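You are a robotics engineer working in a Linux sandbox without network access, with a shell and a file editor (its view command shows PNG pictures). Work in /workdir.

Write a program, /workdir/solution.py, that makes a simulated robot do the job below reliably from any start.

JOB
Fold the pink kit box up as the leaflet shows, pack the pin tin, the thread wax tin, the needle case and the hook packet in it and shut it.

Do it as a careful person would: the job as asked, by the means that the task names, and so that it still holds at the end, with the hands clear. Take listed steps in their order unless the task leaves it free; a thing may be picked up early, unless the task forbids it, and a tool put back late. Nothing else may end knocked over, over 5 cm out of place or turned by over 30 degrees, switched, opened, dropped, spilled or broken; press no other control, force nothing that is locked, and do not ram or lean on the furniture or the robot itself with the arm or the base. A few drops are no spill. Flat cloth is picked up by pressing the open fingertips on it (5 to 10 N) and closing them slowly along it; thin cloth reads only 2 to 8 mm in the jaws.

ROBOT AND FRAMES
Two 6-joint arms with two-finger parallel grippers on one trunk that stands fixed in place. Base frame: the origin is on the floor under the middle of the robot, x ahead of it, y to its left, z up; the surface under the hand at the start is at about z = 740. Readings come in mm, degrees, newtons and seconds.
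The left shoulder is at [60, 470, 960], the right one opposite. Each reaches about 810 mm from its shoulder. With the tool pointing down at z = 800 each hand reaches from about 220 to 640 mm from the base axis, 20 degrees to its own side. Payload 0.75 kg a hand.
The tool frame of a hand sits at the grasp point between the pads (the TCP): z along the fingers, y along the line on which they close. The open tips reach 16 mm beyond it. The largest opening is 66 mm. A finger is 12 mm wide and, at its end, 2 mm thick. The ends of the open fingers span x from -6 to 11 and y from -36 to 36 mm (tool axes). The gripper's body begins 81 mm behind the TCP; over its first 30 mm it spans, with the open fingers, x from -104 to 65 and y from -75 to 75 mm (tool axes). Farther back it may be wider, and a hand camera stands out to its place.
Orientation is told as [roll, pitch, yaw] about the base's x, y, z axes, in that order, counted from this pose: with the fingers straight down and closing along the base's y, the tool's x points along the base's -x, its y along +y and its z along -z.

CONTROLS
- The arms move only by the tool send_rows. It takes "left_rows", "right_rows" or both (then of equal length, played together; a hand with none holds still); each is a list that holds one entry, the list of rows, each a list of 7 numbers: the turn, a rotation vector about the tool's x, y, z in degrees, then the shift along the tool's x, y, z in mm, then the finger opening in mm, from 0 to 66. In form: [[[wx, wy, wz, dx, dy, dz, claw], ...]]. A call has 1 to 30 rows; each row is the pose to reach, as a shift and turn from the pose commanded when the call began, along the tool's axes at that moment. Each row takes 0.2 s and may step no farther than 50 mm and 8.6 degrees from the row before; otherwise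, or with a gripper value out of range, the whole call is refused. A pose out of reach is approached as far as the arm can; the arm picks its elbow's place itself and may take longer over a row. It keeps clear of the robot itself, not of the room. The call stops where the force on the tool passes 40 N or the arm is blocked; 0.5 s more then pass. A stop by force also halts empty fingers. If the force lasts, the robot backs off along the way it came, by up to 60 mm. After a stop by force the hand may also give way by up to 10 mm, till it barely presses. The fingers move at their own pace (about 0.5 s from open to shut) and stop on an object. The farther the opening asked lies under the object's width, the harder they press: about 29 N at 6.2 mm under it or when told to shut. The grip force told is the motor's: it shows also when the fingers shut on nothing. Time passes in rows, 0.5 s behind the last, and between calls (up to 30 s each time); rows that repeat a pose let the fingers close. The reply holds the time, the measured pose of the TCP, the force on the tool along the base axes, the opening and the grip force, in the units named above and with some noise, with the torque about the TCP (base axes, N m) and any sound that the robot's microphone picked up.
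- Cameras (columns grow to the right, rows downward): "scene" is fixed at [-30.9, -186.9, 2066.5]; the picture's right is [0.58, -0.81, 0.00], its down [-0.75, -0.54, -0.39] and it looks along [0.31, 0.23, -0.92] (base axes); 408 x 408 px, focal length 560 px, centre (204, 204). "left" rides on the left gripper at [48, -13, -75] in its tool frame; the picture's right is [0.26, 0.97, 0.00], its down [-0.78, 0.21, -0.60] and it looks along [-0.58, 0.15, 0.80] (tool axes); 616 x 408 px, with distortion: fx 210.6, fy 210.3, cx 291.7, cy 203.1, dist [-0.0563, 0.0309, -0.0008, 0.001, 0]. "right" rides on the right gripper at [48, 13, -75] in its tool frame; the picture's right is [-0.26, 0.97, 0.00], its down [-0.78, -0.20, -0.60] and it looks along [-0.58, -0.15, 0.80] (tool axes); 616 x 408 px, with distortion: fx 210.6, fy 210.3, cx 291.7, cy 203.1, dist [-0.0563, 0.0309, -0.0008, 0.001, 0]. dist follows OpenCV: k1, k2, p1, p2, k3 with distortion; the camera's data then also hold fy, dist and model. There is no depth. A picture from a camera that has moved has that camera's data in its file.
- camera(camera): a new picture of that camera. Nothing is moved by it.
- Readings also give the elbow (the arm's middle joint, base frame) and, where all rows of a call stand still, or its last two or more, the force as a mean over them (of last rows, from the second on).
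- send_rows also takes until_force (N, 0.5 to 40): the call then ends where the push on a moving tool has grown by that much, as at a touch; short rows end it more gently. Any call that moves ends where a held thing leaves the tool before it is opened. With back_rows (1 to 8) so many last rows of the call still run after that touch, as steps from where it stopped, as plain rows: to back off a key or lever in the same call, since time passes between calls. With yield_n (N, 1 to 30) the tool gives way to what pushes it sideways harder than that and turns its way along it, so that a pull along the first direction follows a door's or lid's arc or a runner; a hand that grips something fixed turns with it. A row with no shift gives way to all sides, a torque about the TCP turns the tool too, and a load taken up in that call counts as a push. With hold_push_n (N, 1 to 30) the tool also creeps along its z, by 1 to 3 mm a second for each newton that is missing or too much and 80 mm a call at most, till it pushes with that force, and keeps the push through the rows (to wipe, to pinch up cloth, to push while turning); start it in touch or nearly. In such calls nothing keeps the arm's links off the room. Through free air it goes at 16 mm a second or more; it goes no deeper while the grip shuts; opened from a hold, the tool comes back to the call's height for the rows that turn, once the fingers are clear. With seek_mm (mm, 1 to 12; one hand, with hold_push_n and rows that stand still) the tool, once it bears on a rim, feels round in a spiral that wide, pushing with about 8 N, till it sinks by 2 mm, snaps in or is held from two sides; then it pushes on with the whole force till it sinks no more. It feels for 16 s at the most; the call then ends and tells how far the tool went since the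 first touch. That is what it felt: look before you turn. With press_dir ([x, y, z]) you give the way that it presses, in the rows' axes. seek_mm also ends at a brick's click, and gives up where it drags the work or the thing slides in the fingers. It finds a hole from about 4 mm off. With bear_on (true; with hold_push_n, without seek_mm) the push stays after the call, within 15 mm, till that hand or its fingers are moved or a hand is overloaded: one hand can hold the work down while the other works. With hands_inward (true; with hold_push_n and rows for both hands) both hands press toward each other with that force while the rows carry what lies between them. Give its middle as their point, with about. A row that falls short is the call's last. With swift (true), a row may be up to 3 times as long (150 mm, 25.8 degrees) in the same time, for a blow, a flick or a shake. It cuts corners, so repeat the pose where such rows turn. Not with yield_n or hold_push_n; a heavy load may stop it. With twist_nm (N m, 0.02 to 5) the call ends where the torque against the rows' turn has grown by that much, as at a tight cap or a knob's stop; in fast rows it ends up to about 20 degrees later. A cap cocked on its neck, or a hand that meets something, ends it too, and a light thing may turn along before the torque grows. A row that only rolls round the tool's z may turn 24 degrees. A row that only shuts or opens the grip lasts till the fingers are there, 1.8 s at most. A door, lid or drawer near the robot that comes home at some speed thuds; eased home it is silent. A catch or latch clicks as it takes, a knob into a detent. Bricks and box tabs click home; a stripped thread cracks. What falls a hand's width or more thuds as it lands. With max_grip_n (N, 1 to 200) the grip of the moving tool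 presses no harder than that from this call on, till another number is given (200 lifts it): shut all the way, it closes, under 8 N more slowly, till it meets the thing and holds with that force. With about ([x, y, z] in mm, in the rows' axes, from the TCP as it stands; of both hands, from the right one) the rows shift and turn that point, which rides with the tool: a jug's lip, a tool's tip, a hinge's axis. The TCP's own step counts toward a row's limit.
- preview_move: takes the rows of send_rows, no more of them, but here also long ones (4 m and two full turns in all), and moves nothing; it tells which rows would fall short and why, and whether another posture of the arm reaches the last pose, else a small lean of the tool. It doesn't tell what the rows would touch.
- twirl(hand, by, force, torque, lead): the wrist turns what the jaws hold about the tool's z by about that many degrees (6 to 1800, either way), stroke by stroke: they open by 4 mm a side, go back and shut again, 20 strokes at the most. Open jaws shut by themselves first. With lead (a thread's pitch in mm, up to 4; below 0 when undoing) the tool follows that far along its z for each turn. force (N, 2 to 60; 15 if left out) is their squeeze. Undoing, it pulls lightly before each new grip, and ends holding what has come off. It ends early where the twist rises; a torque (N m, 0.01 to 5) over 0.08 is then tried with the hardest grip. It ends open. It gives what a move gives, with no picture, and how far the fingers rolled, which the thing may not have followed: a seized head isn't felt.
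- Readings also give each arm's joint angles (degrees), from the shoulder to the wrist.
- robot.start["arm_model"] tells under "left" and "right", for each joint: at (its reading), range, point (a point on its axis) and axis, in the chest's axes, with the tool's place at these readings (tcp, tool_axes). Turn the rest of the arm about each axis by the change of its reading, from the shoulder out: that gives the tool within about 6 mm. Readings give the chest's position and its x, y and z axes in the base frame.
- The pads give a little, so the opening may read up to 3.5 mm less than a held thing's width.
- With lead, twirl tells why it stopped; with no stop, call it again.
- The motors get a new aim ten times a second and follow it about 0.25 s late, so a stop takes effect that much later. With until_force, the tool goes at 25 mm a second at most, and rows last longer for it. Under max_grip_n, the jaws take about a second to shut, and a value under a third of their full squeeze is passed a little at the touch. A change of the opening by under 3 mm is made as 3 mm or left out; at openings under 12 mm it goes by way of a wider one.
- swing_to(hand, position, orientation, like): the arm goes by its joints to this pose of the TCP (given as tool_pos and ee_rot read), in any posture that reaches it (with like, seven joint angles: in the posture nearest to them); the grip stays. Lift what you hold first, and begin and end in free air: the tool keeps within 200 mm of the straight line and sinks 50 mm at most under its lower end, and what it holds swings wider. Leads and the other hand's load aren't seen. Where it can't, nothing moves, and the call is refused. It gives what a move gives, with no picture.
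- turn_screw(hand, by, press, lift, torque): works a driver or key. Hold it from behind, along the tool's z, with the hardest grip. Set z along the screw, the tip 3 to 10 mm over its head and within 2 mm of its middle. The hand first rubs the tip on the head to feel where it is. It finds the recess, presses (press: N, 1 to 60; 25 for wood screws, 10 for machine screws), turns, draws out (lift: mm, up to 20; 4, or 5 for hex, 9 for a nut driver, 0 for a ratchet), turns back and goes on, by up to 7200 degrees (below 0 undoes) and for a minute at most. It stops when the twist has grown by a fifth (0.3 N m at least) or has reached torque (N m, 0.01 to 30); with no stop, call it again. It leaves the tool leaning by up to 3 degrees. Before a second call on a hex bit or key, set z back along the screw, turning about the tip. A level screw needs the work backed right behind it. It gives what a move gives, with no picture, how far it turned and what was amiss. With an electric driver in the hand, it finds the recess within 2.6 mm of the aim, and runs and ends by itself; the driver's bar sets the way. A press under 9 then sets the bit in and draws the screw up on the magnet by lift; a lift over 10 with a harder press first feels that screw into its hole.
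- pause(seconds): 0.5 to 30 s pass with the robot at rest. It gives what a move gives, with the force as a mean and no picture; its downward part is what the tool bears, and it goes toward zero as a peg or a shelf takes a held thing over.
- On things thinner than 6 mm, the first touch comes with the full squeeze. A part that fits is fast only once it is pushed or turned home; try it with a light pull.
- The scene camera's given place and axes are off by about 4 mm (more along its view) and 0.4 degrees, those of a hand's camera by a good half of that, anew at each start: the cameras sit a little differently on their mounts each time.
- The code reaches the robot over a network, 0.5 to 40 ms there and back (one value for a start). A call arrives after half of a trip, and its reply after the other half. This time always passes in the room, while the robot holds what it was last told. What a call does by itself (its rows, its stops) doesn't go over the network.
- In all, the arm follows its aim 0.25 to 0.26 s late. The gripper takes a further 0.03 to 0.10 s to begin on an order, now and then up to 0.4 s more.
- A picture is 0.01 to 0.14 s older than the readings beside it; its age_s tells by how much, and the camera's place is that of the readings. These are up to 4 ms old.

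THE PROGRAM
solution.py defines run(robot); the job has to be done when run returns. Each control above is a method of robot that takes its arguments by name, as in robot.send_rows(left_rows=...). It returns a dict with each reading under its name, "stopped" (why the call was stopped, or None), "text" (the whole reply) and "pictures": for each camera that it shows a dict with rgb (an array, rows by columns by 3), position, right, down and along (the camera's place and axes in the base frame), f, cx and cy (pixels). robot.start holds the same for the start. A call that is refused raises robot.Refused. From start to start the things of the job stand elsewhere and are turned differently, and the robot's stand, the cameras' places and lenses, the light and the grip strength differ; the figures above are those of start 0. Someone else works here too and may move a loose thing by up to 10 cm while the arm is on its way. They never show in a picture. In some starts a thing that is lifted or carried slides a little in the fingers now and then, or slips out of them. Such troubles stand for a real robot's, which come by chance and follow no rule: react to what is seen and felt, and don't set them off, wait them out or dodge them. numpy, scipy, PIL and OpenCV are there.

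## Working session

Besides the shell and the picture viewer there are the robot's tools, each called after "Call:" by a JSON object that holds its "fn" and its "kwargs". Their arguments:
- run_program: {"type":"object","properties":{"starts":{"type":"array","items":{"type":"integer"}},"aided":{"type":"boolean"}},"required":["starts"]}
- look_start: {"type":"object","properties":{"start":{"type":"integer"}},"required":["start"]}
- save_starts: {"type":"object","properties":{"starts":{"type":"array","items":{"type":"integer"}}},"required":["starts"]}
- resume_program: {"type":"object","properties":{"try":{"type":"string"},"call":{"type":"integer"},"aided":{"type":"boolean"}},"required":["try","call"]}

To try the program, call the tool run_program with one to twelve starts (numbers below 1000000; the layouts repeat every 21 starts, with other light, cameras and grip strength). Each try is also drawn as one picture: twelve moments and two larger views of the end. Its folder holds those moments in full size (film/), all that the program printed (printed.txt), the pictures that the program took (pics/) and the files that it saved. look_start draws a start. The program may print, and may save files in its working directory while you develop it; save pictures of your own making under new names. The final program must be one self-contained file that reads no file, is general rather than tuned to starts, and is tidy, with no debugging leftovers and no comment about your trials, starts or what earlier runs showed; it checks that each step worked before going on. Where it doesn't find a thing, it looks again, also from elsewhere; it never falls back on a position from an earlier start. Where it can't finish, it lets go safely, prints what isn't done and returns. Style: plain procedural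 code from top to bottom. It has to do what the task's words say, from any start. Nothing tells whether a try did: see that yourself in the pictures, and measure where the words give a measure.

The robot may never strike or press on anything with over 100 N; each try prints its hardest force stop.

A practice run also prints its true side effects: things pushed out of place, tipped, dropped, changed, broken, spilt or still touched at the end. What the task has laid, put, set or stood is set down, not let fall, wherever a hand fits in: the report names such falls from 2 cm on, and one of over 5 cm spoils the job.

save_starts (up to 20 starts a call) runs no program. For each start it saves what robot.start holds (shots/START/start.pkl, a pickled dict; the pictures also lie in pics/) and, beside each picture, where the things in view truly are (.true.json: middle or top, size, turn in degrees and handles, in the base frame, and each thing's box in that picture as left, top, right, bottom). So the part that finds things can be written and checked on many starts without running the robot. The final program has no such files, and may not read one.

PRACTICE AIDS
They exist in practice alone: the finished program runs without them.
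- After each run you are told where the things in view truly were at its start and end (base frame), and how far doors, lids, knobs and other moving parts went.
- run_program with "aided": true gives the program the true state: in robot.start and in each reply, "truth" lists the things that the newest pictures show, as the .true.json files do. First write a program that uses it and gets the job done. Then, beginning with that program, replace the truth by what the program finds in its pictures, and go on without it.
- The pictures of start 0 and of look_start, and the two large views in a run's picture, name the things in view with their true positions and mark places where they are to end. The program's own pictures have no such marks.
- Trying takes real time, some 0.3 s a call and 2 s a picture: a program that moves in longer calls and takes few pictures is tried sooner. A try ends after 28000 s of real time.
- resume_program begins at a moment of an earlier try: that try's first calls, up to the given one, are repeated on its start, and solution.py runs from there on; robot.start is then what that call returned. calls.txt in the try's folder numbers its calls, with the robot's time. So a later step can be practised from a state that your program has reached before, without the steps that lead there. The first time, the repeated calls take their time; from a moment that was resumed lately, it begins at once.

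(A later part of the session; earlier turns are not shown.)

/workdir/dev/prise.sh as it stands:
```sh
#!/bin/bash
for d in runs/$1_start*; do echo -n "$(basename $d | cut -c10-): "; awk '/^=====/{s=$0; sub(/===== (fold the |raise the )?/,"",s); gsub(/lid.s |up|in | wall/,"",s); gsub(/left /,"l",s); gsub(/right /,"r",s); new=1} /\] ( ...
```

```bash
cd /workdir; cat src/e_steps.py
```

```text
# ---------------------------------------------------------------- the sides and the ears

BACK_EARS = [("back ear", -1), ("back ear", 1)]
EAR_BENDS = {"front ear": FULL_BEND, "back ear": 153.0}


def fan(way, turns):
    return [(abs(deg) / 5, (rot_z(deg) @ vec(*way, 0))[:2]) for deg in turns]


def side_grips(s):
    return [(cost + abs(y) / 20, ("side", s), (s * 124, y), way)
            for y in (0, -40, 40) for cost, way in fan((-s, 0), (0, -20, 20, -35, 35))]


def plan_side(name):
    s = name[1]
    return best(plan_lift(Edge(name, name, (s * 144.4, y), 136.6), FULL_BEND, presses((0, y), (-s * 40, y), (-s * 70, y)))
                for y in (0, -40, 40))


def fold_side(name, plan):
    get_ready(plan, vec(4 * name[1], 0, -18))
    lift_edge(plan, FULL_BEND, 6)
    tell(plan.hand, "bent")
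    dwell(5)
    ease_off(plan, FULL_BEND)
    look(plan.hand)


def ear_shapes(name, start, end, n):
    return [creases({PANELS[name][0]: 88, name: bend}) for bend in np.linspace(start, end, n)]


def plan_ear(name):
    s, end = name[1], PANELS[name][2][1]
    grips = [(cost, (s * 124, end * 104), way) for cost, way in fan((-s, 0), (0, -15, 15, -30, 30))]
    far = [(0, 150), (0, 230), (0, 275)] if name[0] == "front ear" else [(0, 230), (0, 275), (0, -150), (0, -90)]
    leaning_out = creases({("side", s): angle(("side", s)) + 4})
    return plan_pinch(name, grips, [leaning_out] + ear_shapes(name, angle(name), EAR_BENDS[name[0]], 4), presses(*far))


def fold_ear(name, plan):
    """Pinch an ear and turn it far in, from where it springs back to about square."""
    hand, bend, rest = plan.hand, EAR_BENDS[name[0]], KEPT_SHARE * EAR_BENDS[name[0]]
    get_ready(plan)
    take_hold(hand, name, plan.choice)
    there, back = ear_shapes(name, angle(name), bend, 20), ear_shapes(name, bend, rest, 9)
    stroke(hand, *(pinching(shape, name, *plan.choice, 0) for shape in there), step=20, degrees=8.2)
    tell(hand, "twisted")
    dwell(4)
    expect(name, rest, 8)
    stroke(hand, *(pinching(shape, name, *plan.choice, 0) for shape in back + [creases()]), step=20, degrees=8.2)
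    box_was_touched()
    let_go(hand)
    look(hand)


# ---------------------------------------------------------------- the front
# Either crease of the wall top may give first, so only their sum, the roll, is steered.

FRONT_EDGE = Edge("rim", "inner", (0, -170.9), 189.0)
INWARD = vec(0, 1, 0)
FIRST_ROLL, SET_ROLL = 68.0, 108.0
LOCKED, SPRUNG = (90, 180, 3, 0.47), (53, 110, 4, 0.28)


def rolled(front, roll):
    """Crease angles with the front wall so far up and its top rolled so far over."""
    share = np.interp(angle("rim") - angle("inner"), [-20, 20], [0.1, 0.9])
    rim = np.interp(roll, [0, 100, 150, 180], [0, 100 * share, 5 + 100 * share, 90])
    return creases({"front": front, "rim": rim, "inner": roll - rim})


def roll_now():
    return angle("rim") + angle("inner")


def expect_front(front, roll, spread, rim_share):
    """The roll is known better than how the wall top's two creases share it."""
    expect("front", front, spread)
    pair = SLOT["creases"][[INDEX["rim"], INDEX["inner"]]]
    reset(pair, [roll * rim_share, roll * (1 - rim_share)], spread)
    state["cov"][np.ix_(pair, pair)] += 100 * np.array([[1, -1], [-1, 1]])
    box_was_touched()


def on_inner_wall(front, roll, y, clear=0):
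    point, F = panel_point(rolled(front, roll), "inner", (0, y))
    return point - F[:, 2] * (CARD / 2 + clear)


def raising(front, roll, lean, finger):
    """A fingertip behind the half raised inner wall pushes the front wall up."""
    R = turn([lean, 0, 0]) @ tool_axes(-UP, -finger * INWARD)
    push = panel_point(rolled(front, roll), "inner", (0, 0))[1][:, 2] * np.interp(front, [15, 45], [3.5, 2.5])
    return Pose(on_inner_wall(front, roll, -155) - R @ fingertip(finger, LIFT_CLAW), R, LIFT_CLAW, push)


def plan_front_lift():
    stages = [(0, FIRST_ROLL), (35, FIRST_ROLL), (70, FIRST_ROLL)]
    options = [(abs(lean - 25) / 4, (FRONT_EDGE, lean, finger),
                [carrying(FRONT_EDGE, 0, PRISE_LEAN, finger, 0)] + [raising(*stage, lean, finger) for stage in stages])
               for lean in (20, 25) for finger in (-1, 1)]
    return plan_stroke(options, [creases()] + [rolled(*stage) for stage in stages], ["front", "rim", "inner"],
                       presses((0, 0), (0, 20), (-50, 10), (50, 10), (0, 35)))


def lift_front(plan):
    get_ready(plan, vec(0, -4, -18))
    lift_edge(plan, FIRST_ROLL - 12, 7.5)
    stroke(plan.hand, *(raising(front, FIRST_ROLL, *plan.choice[1:]) for front in np.linspace(10, 72, 10)))
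    tell(plan.hand, "up"); dwell(3); tell(plan.hand, "held")
    way = [slack(raising(*(k * vec(72, FIRST_ROLL)), *plan.choice[1:])) for k in np.linspace(1, KEPT_SHARE - 0.1, 5)]
    stroke(plan.hand, *way, withdrawn(way[-1], 40), step=20)
    expect_front(43, 27, 5, 0.25)
    tell(plan.hand, "free")
    look(plan.hand)


def top_bends(n):
    return [rolled(np.interp(k, [0, 0.3], [angle("front"), 35]), roll_now() + (SET_ROLL - roll_now()) * k)
            for k in np.linspace(0, 1, n)]


def plan_top_bend():
    grips = [(cost + abs(x) / 10, (x, -146), way) for x in (0, -35, 35) for cost, way in fan((0, 1), (0, -15, 15, -30, 30, -42, 42))]
    return plan_pinch("inner", grips, top_bends(4))


def bend_top(plan):
    """Pinch the inner wall and turn it in, with the foot of the front wall pressed on the mat."""
    let_up()
    park(other(plan.hand))
    take_hold(plan.hand, "inner", plan.choice)
    poses = [pinching(shape, "inner", *plan.choice, 0) for shape in top_bends(12)]
    stroke(plan.hand, *(pose._replace(force=-UP * min(4, 2 * k)) for k, pose in enumerate(poses)), step=20, degrees=7)
    tell(plan.hand, "twisted"); dwell(4); peek(plan.hand); tell(plan.hand, "held")
    stroke(plan.hand, *(pinching(rolled(38, roll), "inner", *plan.choice, 0)
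                        for roll in np.linspace(SET_ROLL, KEPT_SHARE * SET_ROLL, 7)[1:]), step=20, degrees=8.2)
    expect_front(37, 60, 4, 0.15)
    let_go(plan.hand)
    tell(plan.hand, "free")
    look(plan.hand)


def spanning(tip, other_tip, along, finger, force):
    """The pose with one fingertip at a point and the other at another, pointing as near as may be along a way."""
    across, claw = unit(tip - other_tip), np.linalg.norm(tip - other_tip)
    R = tool_axes(along - across * (across @ along), finger * across)
    return Pose(tip - R @ fingertip(finger, claw), R, claw, force)


def filled_in(keys, steps):
    return [keys[0]] + [row for a, b in zip(keys, keys[1:]) for row in np.linspace(a, b, steps + 1)[1:]]


def at_corner(s, finger, y, z, bearing, reach, rise, lean, down, inward):
    """One fingertip on the front wall or its top, the other at a bearing from it, toward side s."""
    tip = vec(s * 52, y, z)
    return spanning(tip, tip + (rot_z(bearing) @ vec(reach, 0, rise)) * [s, 1, 1], turn([lean, 0, 0]) @ -UP,
                    finger, vec(-s * inward, 0, -down))


def rolling_again(s, finger, steps):
    """A wall top that has been rolled before lies too flat to be pushed. One fingertip stands the front wall up
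    by its face; the other presses side s upright and then goes over the corner to roll the inner wall down."""
    keys = [(-122, 32, 17, 62, 0, 26, 0, 0),
            (-86, 40, 20, 62, -4, 24, 0, 0),
            (-75, 42, 20, 49, -6, 20, 0, 1.5),
            (-74, 42, 22, 60, 0, 15, 0, 0),
            (-74, 42, 24, 58, 24, 5, 0, 0),
            (-73, 42, 55, 54, 24, -10, 0, 0),
            (-72, 42, 90, 42, 16, -20, 0, 0),
            (-71, 42, 90, 33, -2, 0, 2, 0),
            (-74, 42, 90, 27, -10, 18, 4, 0),
            (-78, 41, 90, 22, -10.3, 25, 4, 0)]
    return [at_corner(s, -finger, *row) for row in filled_in(keys, steps)]


def rolling(s, finger, steps):
    """One fingertip rolls the inner wall down. The other first presses side s upright, so that its ear fits
    under the wall top, and then goes round the corner to close the roll against the front wall."""
    if roll_now() > 85:
        return rolling_again(s, finger, steps)
    keys = np.array([
        # front, roll, the tip's gap, the other tip from it (bearing, distance, rise), lean, push down and on the side
        (angle("front"), roll_now(), 12, 17, 62, -15, 24, 0, 0),
        (angle("front"), roll_now(), 1, 17, 62, -15, 24, 0, 0),
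        (62, 66, 1, 17, 61, -22, 14, 1, 0),
        (78, 86, 1, 17, 61, -23, 8, 2, 0),
        (82, 90, 1, 14, 47, -21, 6, 2, 1.5),
        (92, 100, 1, 10, 46, -14, 4, 3, 1.5),
        (92, 125, 1, 10, 46, -3, 0, 4, 1.5),
        (91, 150, 1, 10, 46, 0, -5, 5, 1.5),
        (90, 148, 1, -15, 62, -2, 0, 4, 0),
        (90, 148, 1, -50, 62, -10, 12, 4, 0),
        (90, 148, 0, -90, 32, -15, 25, 4, 0),
        (90, 152, 0, -90, 22, -10.3, 25, 4, 0)])
    keys[:7, :2] = np.maximum(keys[:7, :2], keys[0, :2])
    return [at_corner(s, finger, *on_inner_wall(front, roll, -152, gap)[1:], *rest)
            for front, roll, gap, *rest in filled_in(keys, steps)]


def squeezing(s, finger, lean):
    """The double wall between the pads. Tipping them inward makes the inner pad draw the inner wall down."""
    R = turn([lean, 0, 0]) @ tool_axes(-UP, finger * INWARD)
    width = np.interp(lean, [-20, 0, 25], [19, 9.5, 19])
    return Pose(vec(s * 52, -73, 30) - R @ fingertip(-finger, width), R, 0, -UP * np.interp(lean, [15, 25], [8, 3]))


def plan_roll(s):
    name = "side", -s
    upright = creases({name: 90.5})
    holds = [(cost + abs(y - 15) / 20, ((-s * 122, y), way, flip), [pinching(upright, name, (-s * 122, y), way, flip, 24)])
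             for y in (15, -10, 25) for cost, way in fan((s, 0), (0, -15, 15, -30, 30, -42, 42)) for flip in (-1, 1)]
    options = [(0, (s, finger), rolling(s, finger, 1)) for finger in (-1, 1)]
    shapes = [creases(), creases(), rolled(62, 66), rolled(78, 86), rolled(82, 90), rolled(92, 100), rolled(92, 125)]
    return plan_stroke(options, shapes + [rolled(90, 150)] * 5, NAMES, lambda _: holds, [name])


RIDGE_END, ROCK = vec(85, 70, 55, 40), (-6, -12, -18, -24)
ROLLED = {"front": 90, "rim": 58, "inner": 122, **{(name, s): 90 for name in ("side", "front ear") for s in (-1, 1)}}


def ridge_presses(xs):
    """Ways to set shut fingertips across the ridge of the double wall; leaning across it, they tend to slide off."""
    for x, across, along, flip in product(xs, (0, 10, 20, 30, -10, -20), (0, 12, 24, 36, 46), (-1, 1)):
        R = turn([-across, 0, 0]) @ turn([0, np.copysign(along, x), 0]) @ tool_axes(-UP, vec(flip, 0, 0))
        pose = tip_at(vec(x, np.interp(across, [0, 25], [-67.5, -70.5]), 53), R, 0, 0)
        yield across ** 2 / 30 + along / 10, pose, [pose._replace(force=-28 * UP)]


def rocked(upright, finger, lean):
    """A pinch on the double wall, tipped about its inner fingertip, which draws the inner wall down."""
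    B = box_pose()[1]
    R, width = B @ turn([lean, 0, 0]) @ B.T @ upright.R, (rot_z(lean) @ vec(9, 28, 0))[0]
    return upright._replace(p=upright.p + upright.R @ fingertip(finger, 9) + UP * lean / 8 - R @ fingertip(finger, width), R=R)


def plan_presser(hand, s, finger, upright, shape):
    """A press on the ridge for the other hand, clear of the hand that rocks its pinch and then lets go."""
    busy = [rocked(upright, finger, lean)._replace(claw=20) for lean in (0, *ROCK[1::2])] + [withdrawn(upright._replace(claw=30), 60)]
    rest, plans = tuple(map(np.concatenate, zip(*(hand_balls(hand, *pose[:3]) for pose in busy)))), []
    for plan in rate(other(hand), ridge_presses(-s * RIDGE_END), [(card_tree([shape]), FREE)], 500):
        room = min(plan.room, 0.7 * gap_between(plan.balls, rest))
        plans.append(plan._replace(worth=plan.worth - plan.room + 2 * min(room, 10), room=room))
    return best(plans)


def plan_lock():
    s = -1 if lid_to_the_right() else 1
    plan = plan_roll(s)
    if plan is not None:
        press = plan_presser(plan.hand, *plan.choice, from_box(squeezing(*plan.choice, 0)), creases(ROLLED))
        return plan._replace(room=min(plan.room, room_of(press)))


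def hold_side(plan):
    """Pinch a side wall, set it upright and hold the box down by it."""
    holder, side = other(plan.hand), ("side", -plan.choice[0])
    let_up()
    park(plan.hand)
    take_hold(holder, side, plan.hold)
    stroke(holder, pinching(creases({side: 90.5}), side, *plan.hold, 0)._replace(force=-5 * UP))
    expect(side, 90.5, 2)
    box_was_touched()
    look(holder)


def roll_top_over(hand, s, finger):
    """Stand the front wall up and roll its top over the ears; the hand ends pinching the double wall."""
    poses, holder = rolling(s, finger, 3), other(hand)
    stroke(hand, raised(poses[0], 8), poses[0])
    for k in range(1, len(poses), 3):
        stroke(hand, *poses[k:k + 3], step=6)
        tell(hand, f"key {k // 3 + 1}", finger)
    stroke(hand, squeezing(s, finger, 25))
    set_claw(hand, 0)
    tell(hand, "shut", finger)
    stroke(hand, *(squeezing(s, finger, lean) for lean in (18, 12, 6, 0)), degrees=3)
    tell(hand, "upright", finger)
    if not 6 < state["reply"][hand + "_gripper_width"] < 15:
        raise Mishap("the wall top did not close over the ears")
    for name, value in ROLLED.items():
        expect(name, value, 1.5)
    set_claw(holder, 24)
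    clear = slack(aimed_pose(holder))
    move(holder, withdrawn(clear._replace(p=clear.p - box_pose()[1] @ INWARD * 10), 20), withdrawn(clear, 60), step=7)
    park(holder)


def settle(hand):
    """Push a pinch down until the box rests on the mat."""
    for _ in range(4):
        before = hand_pose(hand)
        move(hand, before._replace(claw=0, force=-9 * UP))
        tell(hand, "settle")
        if before.p[2] - hand_pose(hand).p[2] < 1:
            break
    move(hand, hand_pose(hand)._replace(claw=0, force=-3 * UP))


def seat_inner_wall(hand, s, finger):
    """While the other hand presses on the wall top, rock the pinch until the tabs click home."""
    presser, B, first = other(hand), box_pose()[1], hand_pose(hand)
    for press in (21, 23, 25, 25):
        if tip_height(hand) < 12:
            set_claw(hand, 13)
            move(hand, first._replace(claw=13))
        set_claw(hand, 0)
        if state["hold", presser] is None:
            settle(hand)
            plan = chosen(plan_presser(hand, s, finger, hand_pose(hand), creases()))
            land_on_wall(presser, plan.choice, vec(0, -2, -16), 50.5)
        upright = hand_pose(hand)._replace(claw=0, force=-6 * UP)
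        for lean in ROCK:
            move(hand, rocked(upright, finger, lean), degrees=2)
            tell(hand, f"lean {lean}", finger)
        if tip_height(presser) > BESIDE_WALL:
            move(presser, hand_pose(presser)._replace(claw=0, force=B @ vec(0, -2, -(10 if state["clicks"] else press))))
        tell(presser, "pressed")
        set_claw(hand, state["reply"][hand + "_gripper_width"] - 1.5)
        move(hand, upright._replace(claw=7.5), degrees=2)
        tell(hand, "upright", finger)
        if tip_height(presser) < BESIDE_WALL or press == 23 and not state["clicks"]:
            let_up(presser)
        if state["clicks"]:
            break
    move(hand, slack(aimed_pose(hand)))
    let_go(hand)
    let_up()


def lock_front(plan):
    hand, goal, state["clicks"] = plan.hand, box_place(), 0
    hold_side(plan)
    travel(hand, from_box(raised(rolling(*plan.choice, 1)[0], 45)))
    look(hand)
    try:
        roll_top_over(hand, *plan.choice)
        slide_pinched(hand, to_box(hand_pose(hand))._replace(claw=0, force=-UP), goal)
        seat_inner_wall(hand, *plan.choice)
    finally:
        expect_front(*(LOCKED if state["clicks"] else SPRUNG))
    look(hand)
    examine(72, *BACK_EARS)


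def plan_firming():
    tree = card_tree([creases()])
    return best(plan for hand in HANDS for plan in rate(hand, ridge_presses(vec(0, -20, 20)), [(tree, FREE)], 1))


def firm_front(plan):
    """Press the inner wall right down in its slots, from where each pinch on the wall lifts it a little."""
    park(other(plan.hand))
    land_on_wall(plan.hand, plan.choice, -12 * UP)
    state["pressed"].add("front")
    for press in (20, *range(24, 40, 2)):
        move(plan.hand, aimed_pose(plan.hand)._replace(force=-press * UP))
        tell(plan.hand, f"pressed {press}")
        if force_felt(plan.hand) > 31.5 or tip_height(plan.hand) < BESIDE_WALL:
            break
    let_up()


# ---------------------------------------------------------------- the back wall, the wings and the flap

TIPPED, TILTED = 99.0, 40.0
WIDE_FAN = 0, -15, 15, -30, 30, -45, 45, -55, 55
LID_FOLDS = {"flap": 120.0, ("wing", -1): 162.0, ("wing", 1): 162.0}


def wall_grips():
    """Grips (cost, wall, spot, way) on the tray's three standing walls."""
    return ([(cost / 2, ("side", s), (s * 112, y), way) for s in (-1, 1) for y in (-25, 0, 25) for cost, way in fan((-s, 0), WIDE_FAN)]
            + front_grips())


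def front_grips():
    return [(4 + cost / 2, "front", (x, -88), way) for x in (-55, -30, 0, 30, 55) for cost, way in fan((0, 1), WIDE_FAN)]


def tip_tray(plan, start, end):
    """Tells by how much the hand ends above its aim."""
    name, grip = plan.choice
    stroke(plan.hand, *(pinching(creases({"back": bend}), name, *grip, 0)._replace(force=-UP * np.interp(bend, [60, 90], [0, 3]))
                        for bend in np.linspace(start, end, 2 + int(abs(end - start) / 7.5))), step=30, degrees=8.2)
    tell(plan.hand, f"tilt {end}")
    return height_over_aim(plan.hand)


def tray_tilt():
    return angle("back") * (state["base"] == "back")


def plan_tipping(grips, end):
    """A grip on one of the tray's walls by which to tip it about the back crease to an end angle."""
    shapes, options = [creases({"back": bend}) for bend in np.linspace(tray_tilt(), end, 4)], {}
    base, state["base"] = state["base"], "back"
    for (cost, name, spot, way), flip in product(grips, (-1, 1)):
        options.setdefault(name, []).append(
            (cost, (name, (spot, way, flip)), [pinching(shape, name, spot, way, flip, 20) for shape in shapes]))
    plan = best(plan_stroke(options[name], shapes, wall_parts(name)) for name in options)
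    state["base"] = base
    return plan


def take_tray(plan):
    let_up()
    park(other(plan.hand))
    take_hold(plan.hand, *plan.choice)
    box_was_touched()


def raise_back(plan):
    """Tip the tray over onto the lid, which the mat keeps flat; the lid's weight then keeps the tray tilted."""
    take_tray(plan)
    tilt, state["base"] = tray_tilt(), "back"
    for end in (50, 62, 74, 86):
        if tip_tray(plan, tilt, end) > 6:
            set_tray_down(plan, end)
            for name in BACK_EARS:
                expect(name, 70, 3)
            raise Mishap("the back wall jams on an ear")
        tilt = end
    tip_tray(plan, tilt, TIPPED)
    dwell(5)
    expect("back", TILTED, 8)
    tip_tray(plan, TIPPED, TILTED + 3)
    box_was_touched()
    let_go(plan.hand)
    park()
    look("scene")


def set_tray_down(plan, tilt):
    tip_tray(plan, tilt, 0)
    state["base"] = "floor"
    expect("back", angle("back"), 6)
    box_was_touched()
    let_go(plan.hand)


def lower_tray(plan):
    """Set the tray down on its floor, which lifts the lid."""
    take_tray(plan)
    set_tray_down(plan, angle("back"))
    park()
    look("scene")


def plan_lid_fold(name):
    if name == "flap":
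        edges = [(Edge(name, name, (x, 292.2), 176), [(x, 170), (x, 140)]) for x in (0, -40, 40)]
    else:
        edges = [(Edge(name, name, (name[1] * 132.2, y), 122), [(0, y), (-name[1] * 40, y), (-name[1] * 65, y)]) for y in (195, 180, 215)]
    return best(plan_lift(edge, LID_FOLDS[name], presses(*spots)) for edge, spots in edges)


def fold_on_lid(name, plan):
    """Fold a wing or the flap far over the lid. A wing springs back to beyond square, the flap to short of it."""
    get_ready(plan, vec(*(4 * np.array(PANELS[name][2])), -18))
    lift_edge(plan, LID_FOLDS[name], 8.5 if name == "flap" else 6)
    tell(plan.hand, "bent"); dwell(5); peek(plan.hand); tell(plan.hand, "held")
    ease_off(plan, LID_FOLDS[name])
    look(plan.hand)
```

```bash
cd /workdir; cat dev/seg.sh; sed -n 1,119p src/dbg.py | head -130; cat src/h_run.py
```

```text
#!/bin/bash
# seg.sh run pattern [from] [n]
awk -v p="$2" '/^=====/{on=index($0,p)} on' runs/$1/dbg.txt | grep -v "^CP" | sed -E 's/ (ssi|fea|bea)[-+]=(89|90|91)//g; s/front=/f/g; s/rim=/r/g; s/inner=/i/g; s/\. / /g' | cut -c1-${W:-190} | tail -n +${3:-1} | head -${4:-60}

import pickle, time, copy, warnings
warnings.simplefilter("ignore")
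np.set_printoptions(precision=1, suppress=True, linewidth=200)
OUT = open("dbg.txt", "w")
def say(*a): print(" ".join(" ".join(map(str, a)).split()).replace("[ ", "[").replace(" ]", "]"), file=OUT, flush=True)
CALLS = [0]
TRACE = []; SEEN = {}; WATCH = []
TRUTH = {}
QUIET = []
TN = {"floor": "", "front": " front wall", "rim": " wall top", "inner": " inner wall", "back": " back wall", "lid": " lid", "flap": " lid flap"}
for s_, n_ in ((-1, " left"), (1, " right")):
    TN.update({("side", s_): n_ + " side", ("front ear", s_): n_ + " front ear", ("back ear", s_): n_ + " back ear", ("wing", s_): n_ + " lid wing"})
def short(n): return n if isinstance(n, str) else n[0][0] + n[0].split()[-1][0:2] + "-+"[n[1] > 0]
class Spy:
    def __init__(s, r): s.r = r; s.start = r.start; s.Refused = r.Refused; s.note(r.start)
    def note(s, r):
        if r.get("truth"):
            TRUTH.clear(); TRUTH.update({t["name"]: t for t in r["truth"]})
    def __getattr__(s, n):
        def f(**k):
            CALLS[0] += 1
            r = getattr(s.r, n)(**k); s.note(r)
            extra = [l for l in r["text"].split("\n") if not l.startswith(("time_s", "left_", "right_", "chest", "left joints", "right joints", "taken", "stops so far"))]
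            for t in r.get("truth") or []:
                if "now" in t:
                    old = SEEN.get(t["name"], t["now"]); SEEN[t["name"]] = t["now"]
                    if abs(t["now"] - old) > 6 and any("pink kit box" + TN[q] == t["name"] for q in WATCH): say(f"KNOCK [{CALLS[0]}] {t['name'][13:]} {old} -> {t['now']}")
            if CALLS[0] in TRACE: state["reply"] = r; [tell(h, "trace " + n) for h in HANDS[:1]]
            if extra: say("  [%d]" % CALLS[0], " | ".join(extra))
            return r
        return f
def truth_line():
    b = TRUTH.get("pink kit box")
    return (f"({b['centre'][0]:.0f},{b['centre'][1]:.0f},{b['centre'][2]-740:.0f},{b['yaw']:.0f}" + (f",t{b['tilt']}) " if b['tilt'] else ") ") if b else "") + " ".join(f"{short(n)}={TRUTH['pink kit box' + TN[n]]['now']:.0f}" for n in NAMES[1:] if n not in QUIET and "pink kit box" + TN[n] in TRUTH and abs(TRUTH['pink kit box' + TN[n]]['now']) > .5)
def est_line():
    return f"{state['mean'][SLOT['box']][[0,1,5]]} " + " ".join(f"{short(n)}={angle(n):.0f}" for n in NAMES[1:] if n not in QUIET and abs(angle(n)) > .5)
def tip_now(h, finger):
    p, R, w, _ = hand_pose(h); b, B = box_pose()
    return np.r_[((p + R @ fingertip(finger, w) - b) @ B)[:2], (finger_edges(finger, w) @ R[2]).min() + p[2] - 740]
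def tell(hand, tag="", finger=0):
    p, R = hand_pose(hand)[:2]; b, B = box_pose(); r = state["reply"]
    say(f"[{CALLS[0]}] {tag} {hand[0]} tip{tip_now(hand, finger)} err{(p-aimed_pose(hand)[0])@B} F{np.linalg.norm(r[hand+'_contact_force']):.0f} w{r[hand+'_gripper_width']} g{r[hand+'_grip_force']} {truth_line()}")
def cheat():
    state["mean"][SLOT["creases"][1:]] = [TRUTH["pink kit box" + TN[n]]["now"] if "pink kit box" + TN[n] in TRUTH else angle(n) for n in NAMES[1:]]
def plan_line(p):
    np.set_printoptions(precision=1, suppress=True, linewidth=200, legacy="1.25")
    h='' if p.hold is None else ' hold '+str(p.hold) if not isinstance(p.hold, Pose) else ' hold %s l%.0f'%((p.hold.p+p.hold.R@TIP)[:2].round().astype(int),np.degrees(np.arccos(-p.hold.R[2,2])))
    c = p.choice
    if isinstance(c, Pose): c = '%s l%.0f'%((c.p+c.R@TIP)[:2].round().astype(int),np.degrees(np.arccos(-c.R[2,2])))
    elif isinstance(c[0], Edge): c = (c[0].spot, *c[1:])
    return 'PLAN %.0f/%.0f %s %s%s'%(p.worth,p.room,p.hand[0],c,h)
def project(view, X):
    o, C = camera_pose(view); Y = (np.atleast_2d(X) - o) @ C
    uv = cv2.projectPoints(Y, np.zeros(3), np.zeros(3), *lens(view["picture"]))[0].reshape(-1, 2)
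    uv[(Y[:, 2] < 5) | (abs(Y[:, :2] / Y[:, 2:]).max(1) > 2.2)] = -99
    return uv
def overlay(view, name):
    im = view["picture"]["rgb"][..., ::-1].copy(); b, B = box_pose(); o, C = camera_in_box(view, state["mean"])
    pts = np.vstack([model_edges(panel_frames(state["mean"][SLOT["creases"]]), o, C, view["picture"]["f"], c)[1][::1 + c] for c in (0, 1)])
    if len(pts):
        for u, v in project(view, pts @ B.T + b):
            if 0 <= u < im.shape[1] - 1 and 0 <= v < im.shape[0] - 1: im[int(round(v)), int(round(u))] = (0, 255, 255)
    cv2.putText(im, name, (4, 14), 0, .5, (255, 255, 0))
    cv2.imwrite(f"o_{CALLS[0]:03d}_{view['camera']}.png", im)
def peek(camera, tag=""):
    pic = state["robot"].camera(camera=camera)["pictures"][camera]
    im = pic["rgb"][..., ::-1].copy(); cv2.putText(im, f"{CALLS[0]} {tag}", (4, 14), 0, .5, (255, 255, 0))
    cv2.imwrite(f"o_{CALLS[0]:03d}_{camera}.png", im)
_look = look
LASTVIEW = [None]
_take_view = take_view
def take_view(camera): LASTVIEW[0] = _take_view(camera); return LASTVIEW[0]
CHEAT = [False]
def look(camera, *a, **k):
    pre = {k: copy.deepcopy(state[k]) for k in ("mean", "cov", "base", "things", ("mount", "left"), ("mount", "right"))}
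    try: v = _look(camera, *a, **k)
    except Mishap: overlay(LASTVIEW[0], "LOST"); raise
    finally:
        w = LASTVIEW[0]; pic = dict(w["picture"]); pic["rgb"] = cv2.imencode(".png", pic["rgb"])[1]
        pickle.dump((pre, camera, pic, w["read"], dict(TRUTH), STEP[0]), open(f"v_{CALLS[0]:03d}.pkl", "wb"))
    overlay(v, str(CALLS[0]))
    say(f"[{CALLS[0]}] look {camera} {v['fit'].share:.2f}/{len(v['edges'][0])} EST {est_line()}  TRUE {truth_line()}")
    if CHEAT[0]: cheat()
    return v
STEP = [0]
def checkpoint(name, attempt=0):
    tag = f"{STEP[0]:02d}" + (f"_{attempt}" if attempt else "") + "x" * (DEPTH[0] > 1) if " " in name else name
    pickle.dump(({k: tuple(v) if isinstance(v, Pose) else v for k, v in state.items() if k != "robot"}, CALLS[0]), open(f"cp_{tag}.pkl", "wb")); say(f"CP {tag} call {CALLS[0]} t={state['reply']['time_s']:.0f}")
def restore(robot, blob):
    import base64, zlib
    st, CALLS[0] = pickle.loads(zlib.decompress(base64.b64decode(blob))); state.clear(); state["base"] = "floor"; state["things"] = {}; state["clicks"] = 2; state.update({"failed": [], "chosen": None, "pressed": set(), "packed": set(), "fallen": set(), "inset": 0, ("strained", "left"): True, ("strained", "right"): True}); state.update(st); state["robot"] = Spy(robot)
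    for h in HANDS: state["hold", h] = Pose(*state["hold", h]) if state.get(("hold", h)) else None
_carry_out = carry_out
def carry_out(step):
    QUIET[:] = [n for n in NAMES if n not in step.worked and not (step.worked and PANELS[step.worked[0]][0] == n)] if "inner" not in step.worked else [n for n in NAMES if n[0] in ("back ear", "wing") or n in ("flap",)]
    if "home" in step.what: QUIET[:] = [n for n in NAMES if n not in ("rim", "inner", "front")]
    if "click" in step.what: QUIET[:] = [n for n in NAMES if n[0] == "wing" or n in ("flap",)]
    if "shut" in step.what: QUIET[:] = [n for n in NAMES if n[0] in ("front ear",)]
    DEPTH[0] += 1
    WATCH[:] = [n for n in NAMES[1:] if n not in step.worked and not (n[0] == "side" and "ear" in step.what) and not (n[0] in ("side", "front ear") and "click" in step.what) and not (n[0] == "wing" and "shut" in step.what) and not (n == "rim" and "home" in step.what) and not (n == "inner" and "home" in step.what)]
    try: _carry_out(step)
    finally: DEPTH[0] -= 1
    if DEPTH[0]: return
    QUIET[:] = []; say("DONE", step.what, "EST", est_line(), "TRUE", truth_line()); STEP[0] += 1
    if STEP[0] == LAST[0]: checkpoint("next step"); raise Trouble("dev stop")
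LAST = [99]; DEPTH = [0]
_run = run
def run(robot):
    if BLOB is None: return _run(Spy(robot))
    restore(robot, BLOB); STEP[0] = FIRST
    try:
        if "right" not in state: state["right"] = False
        if RECOVER: recover(job_steps(state["right"])[FIRST].worked)
        for step in job_steps(state["right"])[FIRST:]: carry_out(step)
    except (Trouble, Mishap) as e: say("STOP", e); print("STOP", e)
    free_hands(); peek("scene")
_job_steps = job_steps
def job_steps(right): state["right"] = right; return _job_steps(right)


# ---------------------------------------------------------------- finding things again

def views_around():
    """Views of the table: from the scene camera, then from the hands at one place after another."""
    park()
    for camera in ("scene", *HANDS):
        yield take_view(camera)
    for x, y in ((330, 230), (340, 70), (450, 330), (450, 150)):
        for hand in HANDS:
            travel(hand, Pose(vec(x, y * SIDE[hand], 930), leaning(0, 0, 0), 66))
            yield take_view(hand)
            park(hand)


def seek(*names):
    missing = list(names)
    for view in views_around():
        missing = [name for name in missing if not find_things(view, name)]
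        if not missing:
            return
    raise Trouble(f"the {missing[0]} is nowhere to be seen")


def seek_box(yaws):
    if not any(find_box(view, yaws) for view in views_around()):
        raise Trouble("the box is nowhere to be seen")
    box_was_touched()


def get_bearings(start):
    """Find the box and the notions, and learn the arms' errors by looking at the blank from several postures."""
    known = {hand: fit_fingers(hand, start["pictures"][hand], state["claw", hand]) for hand in HANDS}
    for hand in HANDS:
        swing(hand, parked(hand))
    seek_box(range(0, 360, 6))
    for hand in HANDS:
        for x, y, z, spin, lean, toward in VIEWPOINTS:
            s, away = SIDE[hand], (box_pose()[0] + 60 * box_pose()[1][:, 1] - shoulder(hand)) * [1, 1, 0]
            over = shoulder(hand) * [1, 1, 0] + unit(away) * min(np.linalg.norm(away), 505)
            try:
                travel(hand, Pose(over + vec(x, s * y, TABLE + z), leaning(s * spin, lean, s * toward), 66))
                view = look(hand)
                known[hand] = known[hand] or fit_fingers(hand, view["picture"], 66)
            except Mishap:
                say("MISHAP in bearings")
                seek_box(range(0, 360, 6))
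        park(hand)
    say("fingers", known)
    seek(*THINGS)


VIEWPOINTS = ((0, 0, 160, 0, 10, 180), (0, -40, 110, -70, 30, -90), (40, 0, 100, -120, 12, 180),
              (-20, -40, 110, 30, 35, -40), (0, 20, 80, -60, 0, 0))


def free_hands():
    """Let go of whatever is pressed or pinched, and take both hands out of the way."""
    let_up()
    for hand in HANDS:
        here = hand_pose(hand)
        if here.p[2] < TABLE + 110:
            move(hand, here._replace(claw=state["claw", hand]))
            set_claw(hand, min(66, here.claw + 20))
            move(hand, withdrawn(aimed_pose(hand), 45), step=15)
    park()


def recover(worked):
    """After a mishap, find out anew where the box and the notions are, and how the creases that were worked stand."""
    free_hands()
    for name in worked:
        expect(name, angle(name), 15)
    seek_box(box_place()[2] + np.arange(-40, 41, 4))
    find_things(take_view("scene"), *(name for name in THINGS if name not in state["packed"]))
    missing = [name for name in NOTIONS if name not in {*state["things"], *state["packed"]}]
    if missing:
        seek(*missing)


# ---------------------------------------------------------------- the job
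# Each step has a usual place (x, y, yaw) of the box where both hands have room for it:
# one for a blank that lay with its lid to the left, and one for the right.

PLACES = {
    "near side": ((425, -125, 10), (432, -65, 172)),
    "far side": ((352, -155, -16), (380, -115, 170)),
    "ears": ((378, -205, 2), (352, -15, 186)),
    "front": ((388, -119, -26), (390, -36, 168)),
    "lock": ((388, -119, -26), (397, 45, 203)),
    "back": ((358, -92, -37), (368, 30, 205)),
    "wings": ((300, -20, -90), (300, -20, -90)),
    "lid": ((370, 35, -120), (370, 35, -120))}
Step = namedtuple("Step", "what place plan action done worked after", defaults=[(), ()])
ATTEMPTS = 5


def move_box(goal):
    """Bring the box as far toward a goal as there is room; by a wall if one stands already."""
    grips = wall_grips() if state["clicks"] else [grip for s in (-1, 1) if angle(("side", s)) > 60 for grip in side_grips(s)]
    way = way_to(goal)
    let_up()
    for share in (1, 0.5, 0.3):
        near = way[round(share * (len(way) - 1))]
        plan = plan_slide(grips, near) if grips else plan_drag(near)
        if room_of(plan) > 3:
            break
    (slide_box if grips else drag_blank)(chosen(plan), near)


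def roomy_place(step):
    """A step's usual place, or else one near it where the hands have more room; that room comes first."""
    here = box_place()

    def rated(goal):
        state["mean"][PLACE] = goal = clear_of_things(goal)
        room = min(room_of(step.plan()), 3 * room_for_card(goal))
        state["mean"][PLACE] = here
        return room, goal

    found = rated(step.place or here)
    for reach in (1, 2, 1, 3):
        if found[0] < 8:
            shifts = reach * np.vstack([np.eye(3), -np.eye(3)]) * [15, 18, 7]
            found = max([found] + [rated(found[1] + shift) for shift in shifts], key=lambda entry: entry[0])
            say("search", found)
    return found


def make_room(step):
    """Move the box to where the hands have room for a step, and plan that."""
    room, goal = roomy_place(step)
    for _ in range(5):
        plan = step.plan() if box_is_at(goal) else None
        if room_of(plan) > min(5, room - 3):
            return chosen(plan)
        move_box(goal)
    return chosen(step.plan())


def job_steps(right):
    near, label = 1 if right else -1, {-1: "left", 1: "right"}
    front, places = ["front", "rim", "inner"], {name: pair[right] for name, pair in PLACES.items()}

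    def fold(what, place, name, plan, action, least, *after):
        return Step(what, places[place], lambda: plan(name), lambda found: action(name, found), lambda: angle(name) > least,
                    [name], after)

    def stow(name):
        return Step(f"pack the {name}", places["lid"], lambda: plan_packing(name), lambda _: pack(name),
                    lambda: is_packed(name))

    ears = [fold(f"fold the {label[s]} {ear} in", "ears", (ear, s), plan_ear, fold_ear, 0.52 * EAR_BENDS[ear])
            for ear, s in (("front ear", -near), ("front ear", near), ("back ear", near), ("back ear", -near))]
    top = Step("bend the wall top over", places["front"], plan_top_bend, bend_top,
               lambda: roll_now() > 45 and angle("front") + roll_now() > 84, front)
    lock = Step("click the inner wall down", places["lock"], plan_lock, lock_front,
                lambda: state["clicks"] and roll_now() > 160, front + [("side", -1), ("side", 1)], [top])
    back = Step("fold the back wall up", places["back"], lambda: plan_tipping(front_grips(), TIPPED), raise_back,
                lambda: tray_tilt() > 27 and angle("lid") < 20, ["back", "lid"], ears[2:])
    firm = Step("press the inner wall home", None, plan_firming, firm_front, lambda: "front" in state["pressed"])
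    return [
        fold(f"fold the {label[near]} side up", "near side", ("side", near), plan_side, fold_side, 70),
        fold(f"fold the {label[-near]} side up", "far side", ("side", -near), plan_side, fold_side, 70),
        *ears,
        Step("raise the front wall", places["front"], plan_front_lift, lift_front, lambda: angle("front") > 25, front),
        top,
        lock,
        firm,
        back,
        fold("fold the lid's flap in", "back", "flap", plan_lid_fold, fold_on_lid, 62, back),
        *(fold(f"fold the lid's {label[s]} wing in", "wings", ("wing", s), plan_lid_fold, fold_on_lid, 88, back) for s in (-1, 1)),
        Step("set the tray down", None, lambda: plan_tipping(wall_grips(), 0), lower_tray, lambda: state["base"] == "floor", ["back"]),
        firm._replace(place=places["lid"]),
        *map(stow, NOTIONS),
        Step("shut the lid", places["lid"], plan_swing, shut_lid, lambda: "lid" in state["pressed"] and lid_swing() > AJAR,
             ["back", "lid", "flap"])]


def carry_out(step):
    """Try a step until it is seen to be done; a step that it builds on is mended first."""
    reason, state["failed"] = "it does not hold", []
    for attempt in range(ATTEMPTS):
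        say("=====", step.what, attempt); checkpoint(step.what, attempt)
        try:
            if attempt:
                state["failed"].append(state["chosen"])
                recover(step.worked)
            if not step.done():
                for earlier in step.after:
                    if not earlier.done():
                        carry_out(earlier)
                step.action(make_room(step))
            if step.done():
                return
        except Mishap as mishap:
            reason = mishap
            say("MISHAP", mishap); peek("scene")
    raise Trouble(reason)


def run(robot):
    begin(robot)
    left_to_do = ["the whole job"]
    try:
        get_bearings(robot.start)
        steps = job_steps(lid_to_the_right())
        for k, step in enumerate(steps):
            left_to_do = [later.what for later in steps[k:]]
            carry_out(step)
        print("The box is folded, packed and shut.")
    except (Trouble, Mishap, robot.Refused) as trouble:
        print(f"Stopped: {trouble}. Not done: {'; '.join(left_to_do)}.")
    for _ in range(ATTEMPTS):
        with suppress(Mishap, robot.Refused):
            return free_hands()
    print("The hands could not be cleared.")
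```

```bash
cd /workdir; W=190 dev/seg.sh 088_start84 "flap" 1 48
```

```text
===== fold the lid's flap in 0
PLAN 15/17 l ((-40, 292.2), 25, 1) hold [-40 140] l25
[321] look right 0.90/457 EST [358.7 -90.1 -37.4] TRUE (368,-82,48,-37,t41)
[325] look left 0.96/515 EST [359.9 -92 -37.3] TRUE (368,-81,48,-37,t41)
[328] push 0 l tip[-42.5 301.4 1.1] err[-2.1 8.5 1.2] F17 w57.4 g1.2 (368,-81,48,-37,t41)
[329] push 12.0 l tip[-42.1 293.6 1.3] err[-1.5 -6.6 1.9] F23 w56.1 g4.0 (368,-81,48,-37,t41)
[330] push 14.0 l tip[-42.1 291.3 1.] err[-1.3 -2.6 1.9] F24 w57.0 g6.6 (368,-81,48,-37,t41)
[331] push 16.0 l tip[-42.1 291.3 1.1] err[-1.3 -0.2 1.9] F27 w57.4 g7.4 (368,-81,48,-37,t41)
[332] push 18.0 l tip[-42.3 291.1 1.1] err[-1.6 -0.3 2.] F24 w57.7 g9.4 (368,-81,48,-37,t41)
[333] prised l tip[-44.4 289.5 10.9] err[-3.3 9.3 -12.9] F34 w58.9 g8.4 (368,-81,48,-36,t41) flap=14
[334] more l tip[-51.8 234.5 15.7] err[-10.9 -41.8 -18.7] F9 w56.1 g0.1 (368,-81,48,-36,t41)
[336] look left 0.96/516 EST [360.3 -92.5 -36.7] TRUE (368,-81,48,-36,t41)
[339] push 0 l tip[-41.5 300.2 0.9] err[-1 7.8 0.9] F18 w56.4 g1.2 (368,-81,48,-36,t41)
[340] push 13.0 l tip[-41.8 294.2 0.8] err[-1.3 -5.9 1.8] F26 w57.7 g4.4 (368,-81,48,-36,t41)
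[341] push 15.0 l tip[-41.9 291.4 0.9] err[-0.9 -2.9 2.1] F24 w58.3 g6.6 (368,-81,48,-36,t41)
[342] push 17.0 l tip[-41.9 291.3 0.9] err[-0.8 -0.1 2.1] F25 w58.3 g7.8 (368,-81,48,-36,t41)
[343] push 19.0 l tip[-42 291.4 1.] err[-1 -0.3 2.2] F29 w58.9 g9.0 (368,-81,48,-36,t41)
[344] prised l tip[-49.1 236.8 12.] err[-8.8 -41.5 -11.2] F10 w56.4 g0.1 (368,-82,48,-36,t41)
[346] look left 0.96/500 EST [360.8 -93.1 -36.5] TRUE (368,-82,48,-36,t41)
[349] push 0 l tip[-40.3 294.7 0.7] err[-0.2 2.3 0.7] F13 w56.4 g0.4 (368,-82,48,-36,t41)
[350] push 14.0 l tip[-40.8 291.7 1.2] err[-0.4 -3.5 1.9] F21 w58.3 g6.7 (368,-82,48,-36,t41)
[351] push 16.0 l tip[-40.8 291.5 1.] err[-0.3 -0.2 1.8] F29 w58.6 g6.9 (368,-82,48,-36,t41)
[352] push 18.0 l tip[-40.9 291.4 0.8] err[-0.2 -0.3 1.8] F28 w59.2 g9.3 (368,-82,48,-36,t41)
[353] push 20.0 l tip[-41 291.4 0.9] err[-0.2 0.2 2.1] F30 w59.2 g9.4 (368,-82,48,-36,t41)
[354] stopped in row 16 (right hand): the force on the tool passed its limit at 40 N (the readings are from after the stop) (hand on the other arm); the commanded pose is now the measured on
MISHAP stopped in row 16 (right hand): the force on the tool passed its limit at 40 N (the readings are from after the stop) (hand on the other arm); the commanded pose is now the measured o
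===== fold the lid's flap in 1
find_box scene True back [(216, 0.45), (480, 0.99)] 460 [361.7 -96.5 -35.6] flap=-1 TRUE (368,-88,48,-36,t41)
thing notions board 1.4 [448 299 740.] 3.0 TRUE [444.0, 295.0, 744.0] -87.0
thing pin tin 1.73 [513 341 748.] 0 TRUE [511.0, 339.0, 757.0] -87.0
thing thread wax tin 1.88 [517 261 748.] 0 TRUE [516.0, 259.0, 757.0] -87.0
thing needle case 1.81 [440 296 748.] 97.5 TRUE [439.0, 295.0, 757.0] -83.0
thing hook packet 1.91 [371 295 748.] 90.0 TRUE [366.0, 290.0, 757.0] -92.0
PLAN 15/18 l ((-40, 292.2), 25, 1) hold [-40 140] l25
[369] look right 0.90/429 EST [361.8 -97.1 -36.1] TRUE (368,-88,48,-36,t41)
[373] look left 0.96/544 EST [362.3 -97.7 -36.] TRUE (369,-87,48,-36,t41)
[376] push 0 l tip[-40.6 293.6 0.7] err[-0.6 1 0.9] F20 w57.0 g0.0 (369,-87,48,-36,t41)
[377] push 12.0 l tip[-41 290.4 0.7] err[-0.7 -2.6 1.3] F20 w56.4 g5.6 (369,-87,48,-36,t41)
[378] push 14.0 l tip[-41.1 290.4 0.8] err[-0.7 -0.3 1.4] F25 w57.0 g7.1 (369,-87,48,-36,t41)
[379] push 16.0 l tip[-41.1 290.3 0.8] err[-0.7 -0.2 1.5] F25 w57.4 g8.4 (369,-87,48,-36,t41)
[380] push 18.0 l tip[-41.2 290.2 0.7] err[-0.7 -0.1 1.6] F27 w57.7 g9.1 (369,-87,48,-36,t41)
[381] prised l tip[-49.2 236.5 10.8] err[-8.9 -40.9 -12.4] F14 w56.1 g0.1 (369,-88,48,-35,t41)
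[383] look left 0.97/510 EST [361.9 -99.4 -35.4] TRUE (369,-88,48,-35,t41)
[386] push 0 l tip[-41.8 301.7 0.7] err[-1.3 9.1 0.7] F18 w56.7 g1.3 (369,-88,48,-35,t41)
[387] push 13.0 l tip[-42.3 298.9 0.7] err[-1.9 -2.8 1.4] F21 w57.7 g4.8 (369,-88,48,-35,t41)
[388] push 15.0 l tip[-42.2 293.6 0.9] err[-1.4 -5 2.1] F24 w58.0 g5.6 (369,-88,48,-35,t41)
[389] push 17.0 l tip[-41.9 291.1 0.6] err[-1.1 -2.6 1.9] F24 w58.3 g7.4 (369,-88,48,-35,t41)
[390] push 19.0 l tip[-42 291.1 0.5] err[-0.9 -0 1.8] F28 w58.6 g7.6 (369,-88,48,-35,t41)
```

```bash
cd /workdir; for s in 86 88 90; do W=170 dev/seg.sh 088_start$s "flap" 2 14 | grep -v look | sed -E 's/ \([-0-9,t]+\)//'; done; for s in 85 87; do W=170 dev/seg.sh 088_start$s "flap" 2 40 | grep -E "PLAN|prised|more|bent" | sed -E 's/ \([-0-9,t]+\)//'; done; for r in 076 079 083; do dev/prise.sh $r | sed -E 's/\|(lside|rside|front|lwing|rwing)[^|]*//g; s/ s?[0-9]+\/[0-9]+//g' | cut -c1-200; done
```

```text
PLAN 12/15 r ((0, 292.2), 25, -1) hold [0 140] l35
[362] push 0 r tip[0.3 292.3 -0.3] err[0.3 0 -0.3] F13 w56.0 g0.3
[363] push 12.0 r tip[0.6 290.2 -0.5] err[0.2 -2.5 0.1] F20 w57.6 g5.1
[364] push 14.0 r tip[0.5 290 -0.5] err[-0.1 -0.4 0.1] F25 w58.1 g7.3
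[365] push 16.0 r tip[0.5 289.6 -0.3] err[-0.3 -0.6 0.4] F28 w58.6 g8.6
[366] prised r tip[0.9 284.4 18.2] err[-0 6.1 -6.1] F22 w58.6 g8.4 flap=28
[367] more r tip[0.8 274.5 31.] err[-0.1 -1.6 2.1] F20 w58.0 g6.6 flap=52
[370] bent r tip[2.2 230.2 22.3] err[1.8 0.9 -1.] F10 w22.2 g0.3 flap=119
[372] held r tip[2.1 228.7 21.] err[1.7 -0.6 -2.3] F7 w22.1 g0.1 flap=123
DONE fold the lid's flap in EST [370 32.5 205.] f88 r88 i92 back=41 flap=72 ssi-=92 ssi+=93 bea+=88 TRUE i98 back=41 flap=71 bea-=87 ssi+=92 bea+=88 
PLAN 10/13 r ((0, 292.2), 25, -1) hold [0 140] l35
[335] push 0 r tip[-1 291.5 -2.] err[-0.8 -1.1 -1.7] F13 w57.0 g0.3
[336] push 12.0 r tip[-0.6 290.9 -1.7] err[-0.6 -0.5 -1.4] F18 w57.0 g6.5
[337] push 14.0 r tip[-0.3 290.9 -1.7] err[-0.4 -0.2 -1.2] F22 w57.5 g7.1
[338] push 16.0 r tip[-0.2 290.2 -1.8] err[-0.3 -1.2 -1.1] F23 w58.8 g8.7
[339] prised r tip[1.4 283.6 20.1] err[0.5 4.7 -4.2] F21 w58.8 g8.5 flap=33
[340] more r tip[0.9 273 31.4] err[0.4 -3.4 4.6] F20 w58.0 g5.8 flap=56
[343] bent r tip[1.9 229.9 22.4] err[1.1 0.4 -1.7] F8 w22.8 g0.4 flap=118
[345] held r tip[2.3 229.1 21.] err[1.5 -0.4 -3.] F8 w22.8 g0.3 flap=120
DONE fold the lid's flap in EST [372.4 27.5 203.6] f89 r88 i93 back=42 flap=71 bea-=88 ssi+=93 bea+=88 TRUE i96 back=41 flap=69 bea-=87 ssi+=92 bea+=
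PLAN 9/13 r ((0, 292.2), 25, -1) hold [0 140] l35
[327] push 0 r tip[-0.9 293.3 0.2] err[-1 0.5 0.4] F16 w57.5 g0.4
[328] push 12.0 r tip[-1.2 292 0.3] err[-1.4 -0.9 0.6] F21 w56.7 g5.6
[329] push 14.0 r tip[-1.2 290.5 0.1] err[-1.4 -1.5 0.6] F22 w57.1 g7.7
[330] push 16.0 r tip[-1.2 290.3 0.2] err[-1.4 -0.4 0.7] F23 w57.5 g8.9
[331] prised r tip[0 284.5 19.2] err[-0.6 5.2 -5.2] F21 w58.2 g8.6 flap=29
[332] more r tip[-0 277.5 29.1] err[-0.8 0.2 1.2] F21 w58.1 g7.5 flap=46
[335] bent r tip[0.1 230.4 23.4] err[0.2 0.8 -0.2] F9 w22.4 g0.6 flap=120
[337] held r tip[0.2 229.4 22.8] err[0.3 -0.2 -0.8] F8 w22.2 g0.1 flap=123
DONE fold the lid's flap in EST [376.2 32.6 205.3] f88 r86 i94 back=41 lid=-1 flap=72 ssi-=93 ssi+=93 TRUE i103 back=40 flap=70 ssi-=92 bea-=88 ssi+=
PLAN 25/25 l (('side', -1), ((-112, -25), array([1., 0.]), -1))
PLAN 15/17 l ((-40, 292.2), 25, 1) hold [-40 140] l25
[349] prised l tip[-46.1 288.5 7.6] err[-4.7 9.4 -16.1] F34 w59.4 g8.8 flap=11
[350] more l tip[-52.7 236.8 14.3] err[-11.6 -38.3 -23.4] F11 w56.3 g0.0
[360] prised l tip[-44.8 289.1 11.7] err[-3.6 9.6 -12.1] F34 w59.4 g8.3 flap=17
[361] more l tip[-52.1 238.4 17.7] err[-11.3 -37 -16.1] F12 w56.3 g0.0 flap=4
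[371] prised l tip[-41.6 288 11.9] err[-0.6 9.4 -11.7] F37 w59.4 g7.4 flap=22
[372] more l tip[-47 239.5 21.5] err[-6.5 -35.7 -11.8] F9 w57.1 g1.7 flap=124
[375] bent l tip[-43 223.6 25.3] err[-2.6 -5.5 -1.7] F9 w22.4 g0.1 flap=129
PLAN 15/18 l ((-40, 292.2), 25, 1) hold [-40 140] l25
[335] prised l tip[-45.7 250.5 12.5] err[-5 -27.1 -11.2] F13 w55.4 g0.1 flap=1
[345] prised l tip[-43.8 288.7 11.2] err[-2.6 9.2 -12.7] F35 w58.0 g7.7 flap=19
[346] more l tip[-46.4 235.8 25.2] err[-6 -40.5 -9.1] F6 w56.6 g1.6 flap=125
[349] bent l tip[-41.8 224 26.8] err[-1 -5.2 0.7] F7 w22.7 g0.1 flap=125
12:  |flap  p19/7 
19:  |flap  p22/6 
20:  |flap  p20/6 
22:  |flap  p19/7 
23:  |flap  p21/9 m6/0 p8/2 
26:  |flap  p15/0 m4/0 p20/3 m14/3 
42:  
45:  |flap  p18/8 
46:  
48:  |flap  p19/8 m5/0 p9/2 m10/2 
49:  |flap  p27/8 m17/6 
50:  |flap  p18/7 
51:  |flap  p18/7 
52:  |flap  p22/7 
53:  |flap  p16/0 m7/0 p16/3 m8/3 
55:  |flap  p21/0 m9/0 p8/0 m7/0 p27/8 m14/2 
56:  |flap  p19/8 p8/3 
57:  |flap  p18/7 
46:  |flap  p9/0 m8/0 p13/0 m8/0 p10/0 m8/0 |flap  p8/0 m7/0 p8/2 m9/3 
55:  |flap  p11/0 m13/0 p21/7 m10/3 
63:  |flap  p24/7 p17/4 m11/4 
64:  |flap  p18/6 
65:  |flap  p22/0 m22/0 p4/0 
67:  |flap  p7/0 m9/0 p7/2 
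69:  |flap  p6/0 m7/0 p22/8 m5/0 p10/3 m11/3 
70:  |flap  p23/7 m20/7 
75:  |flap  p6/0 p9/3 m11/3 
77:  |flap  p15/0 m8/0 p20/0 m22/0 |flap  p17/0 m20/0 p8/0 m7/0 p14/0 m6/0 |flap  p7/0 m8/0 p3/0 p7/2 
```

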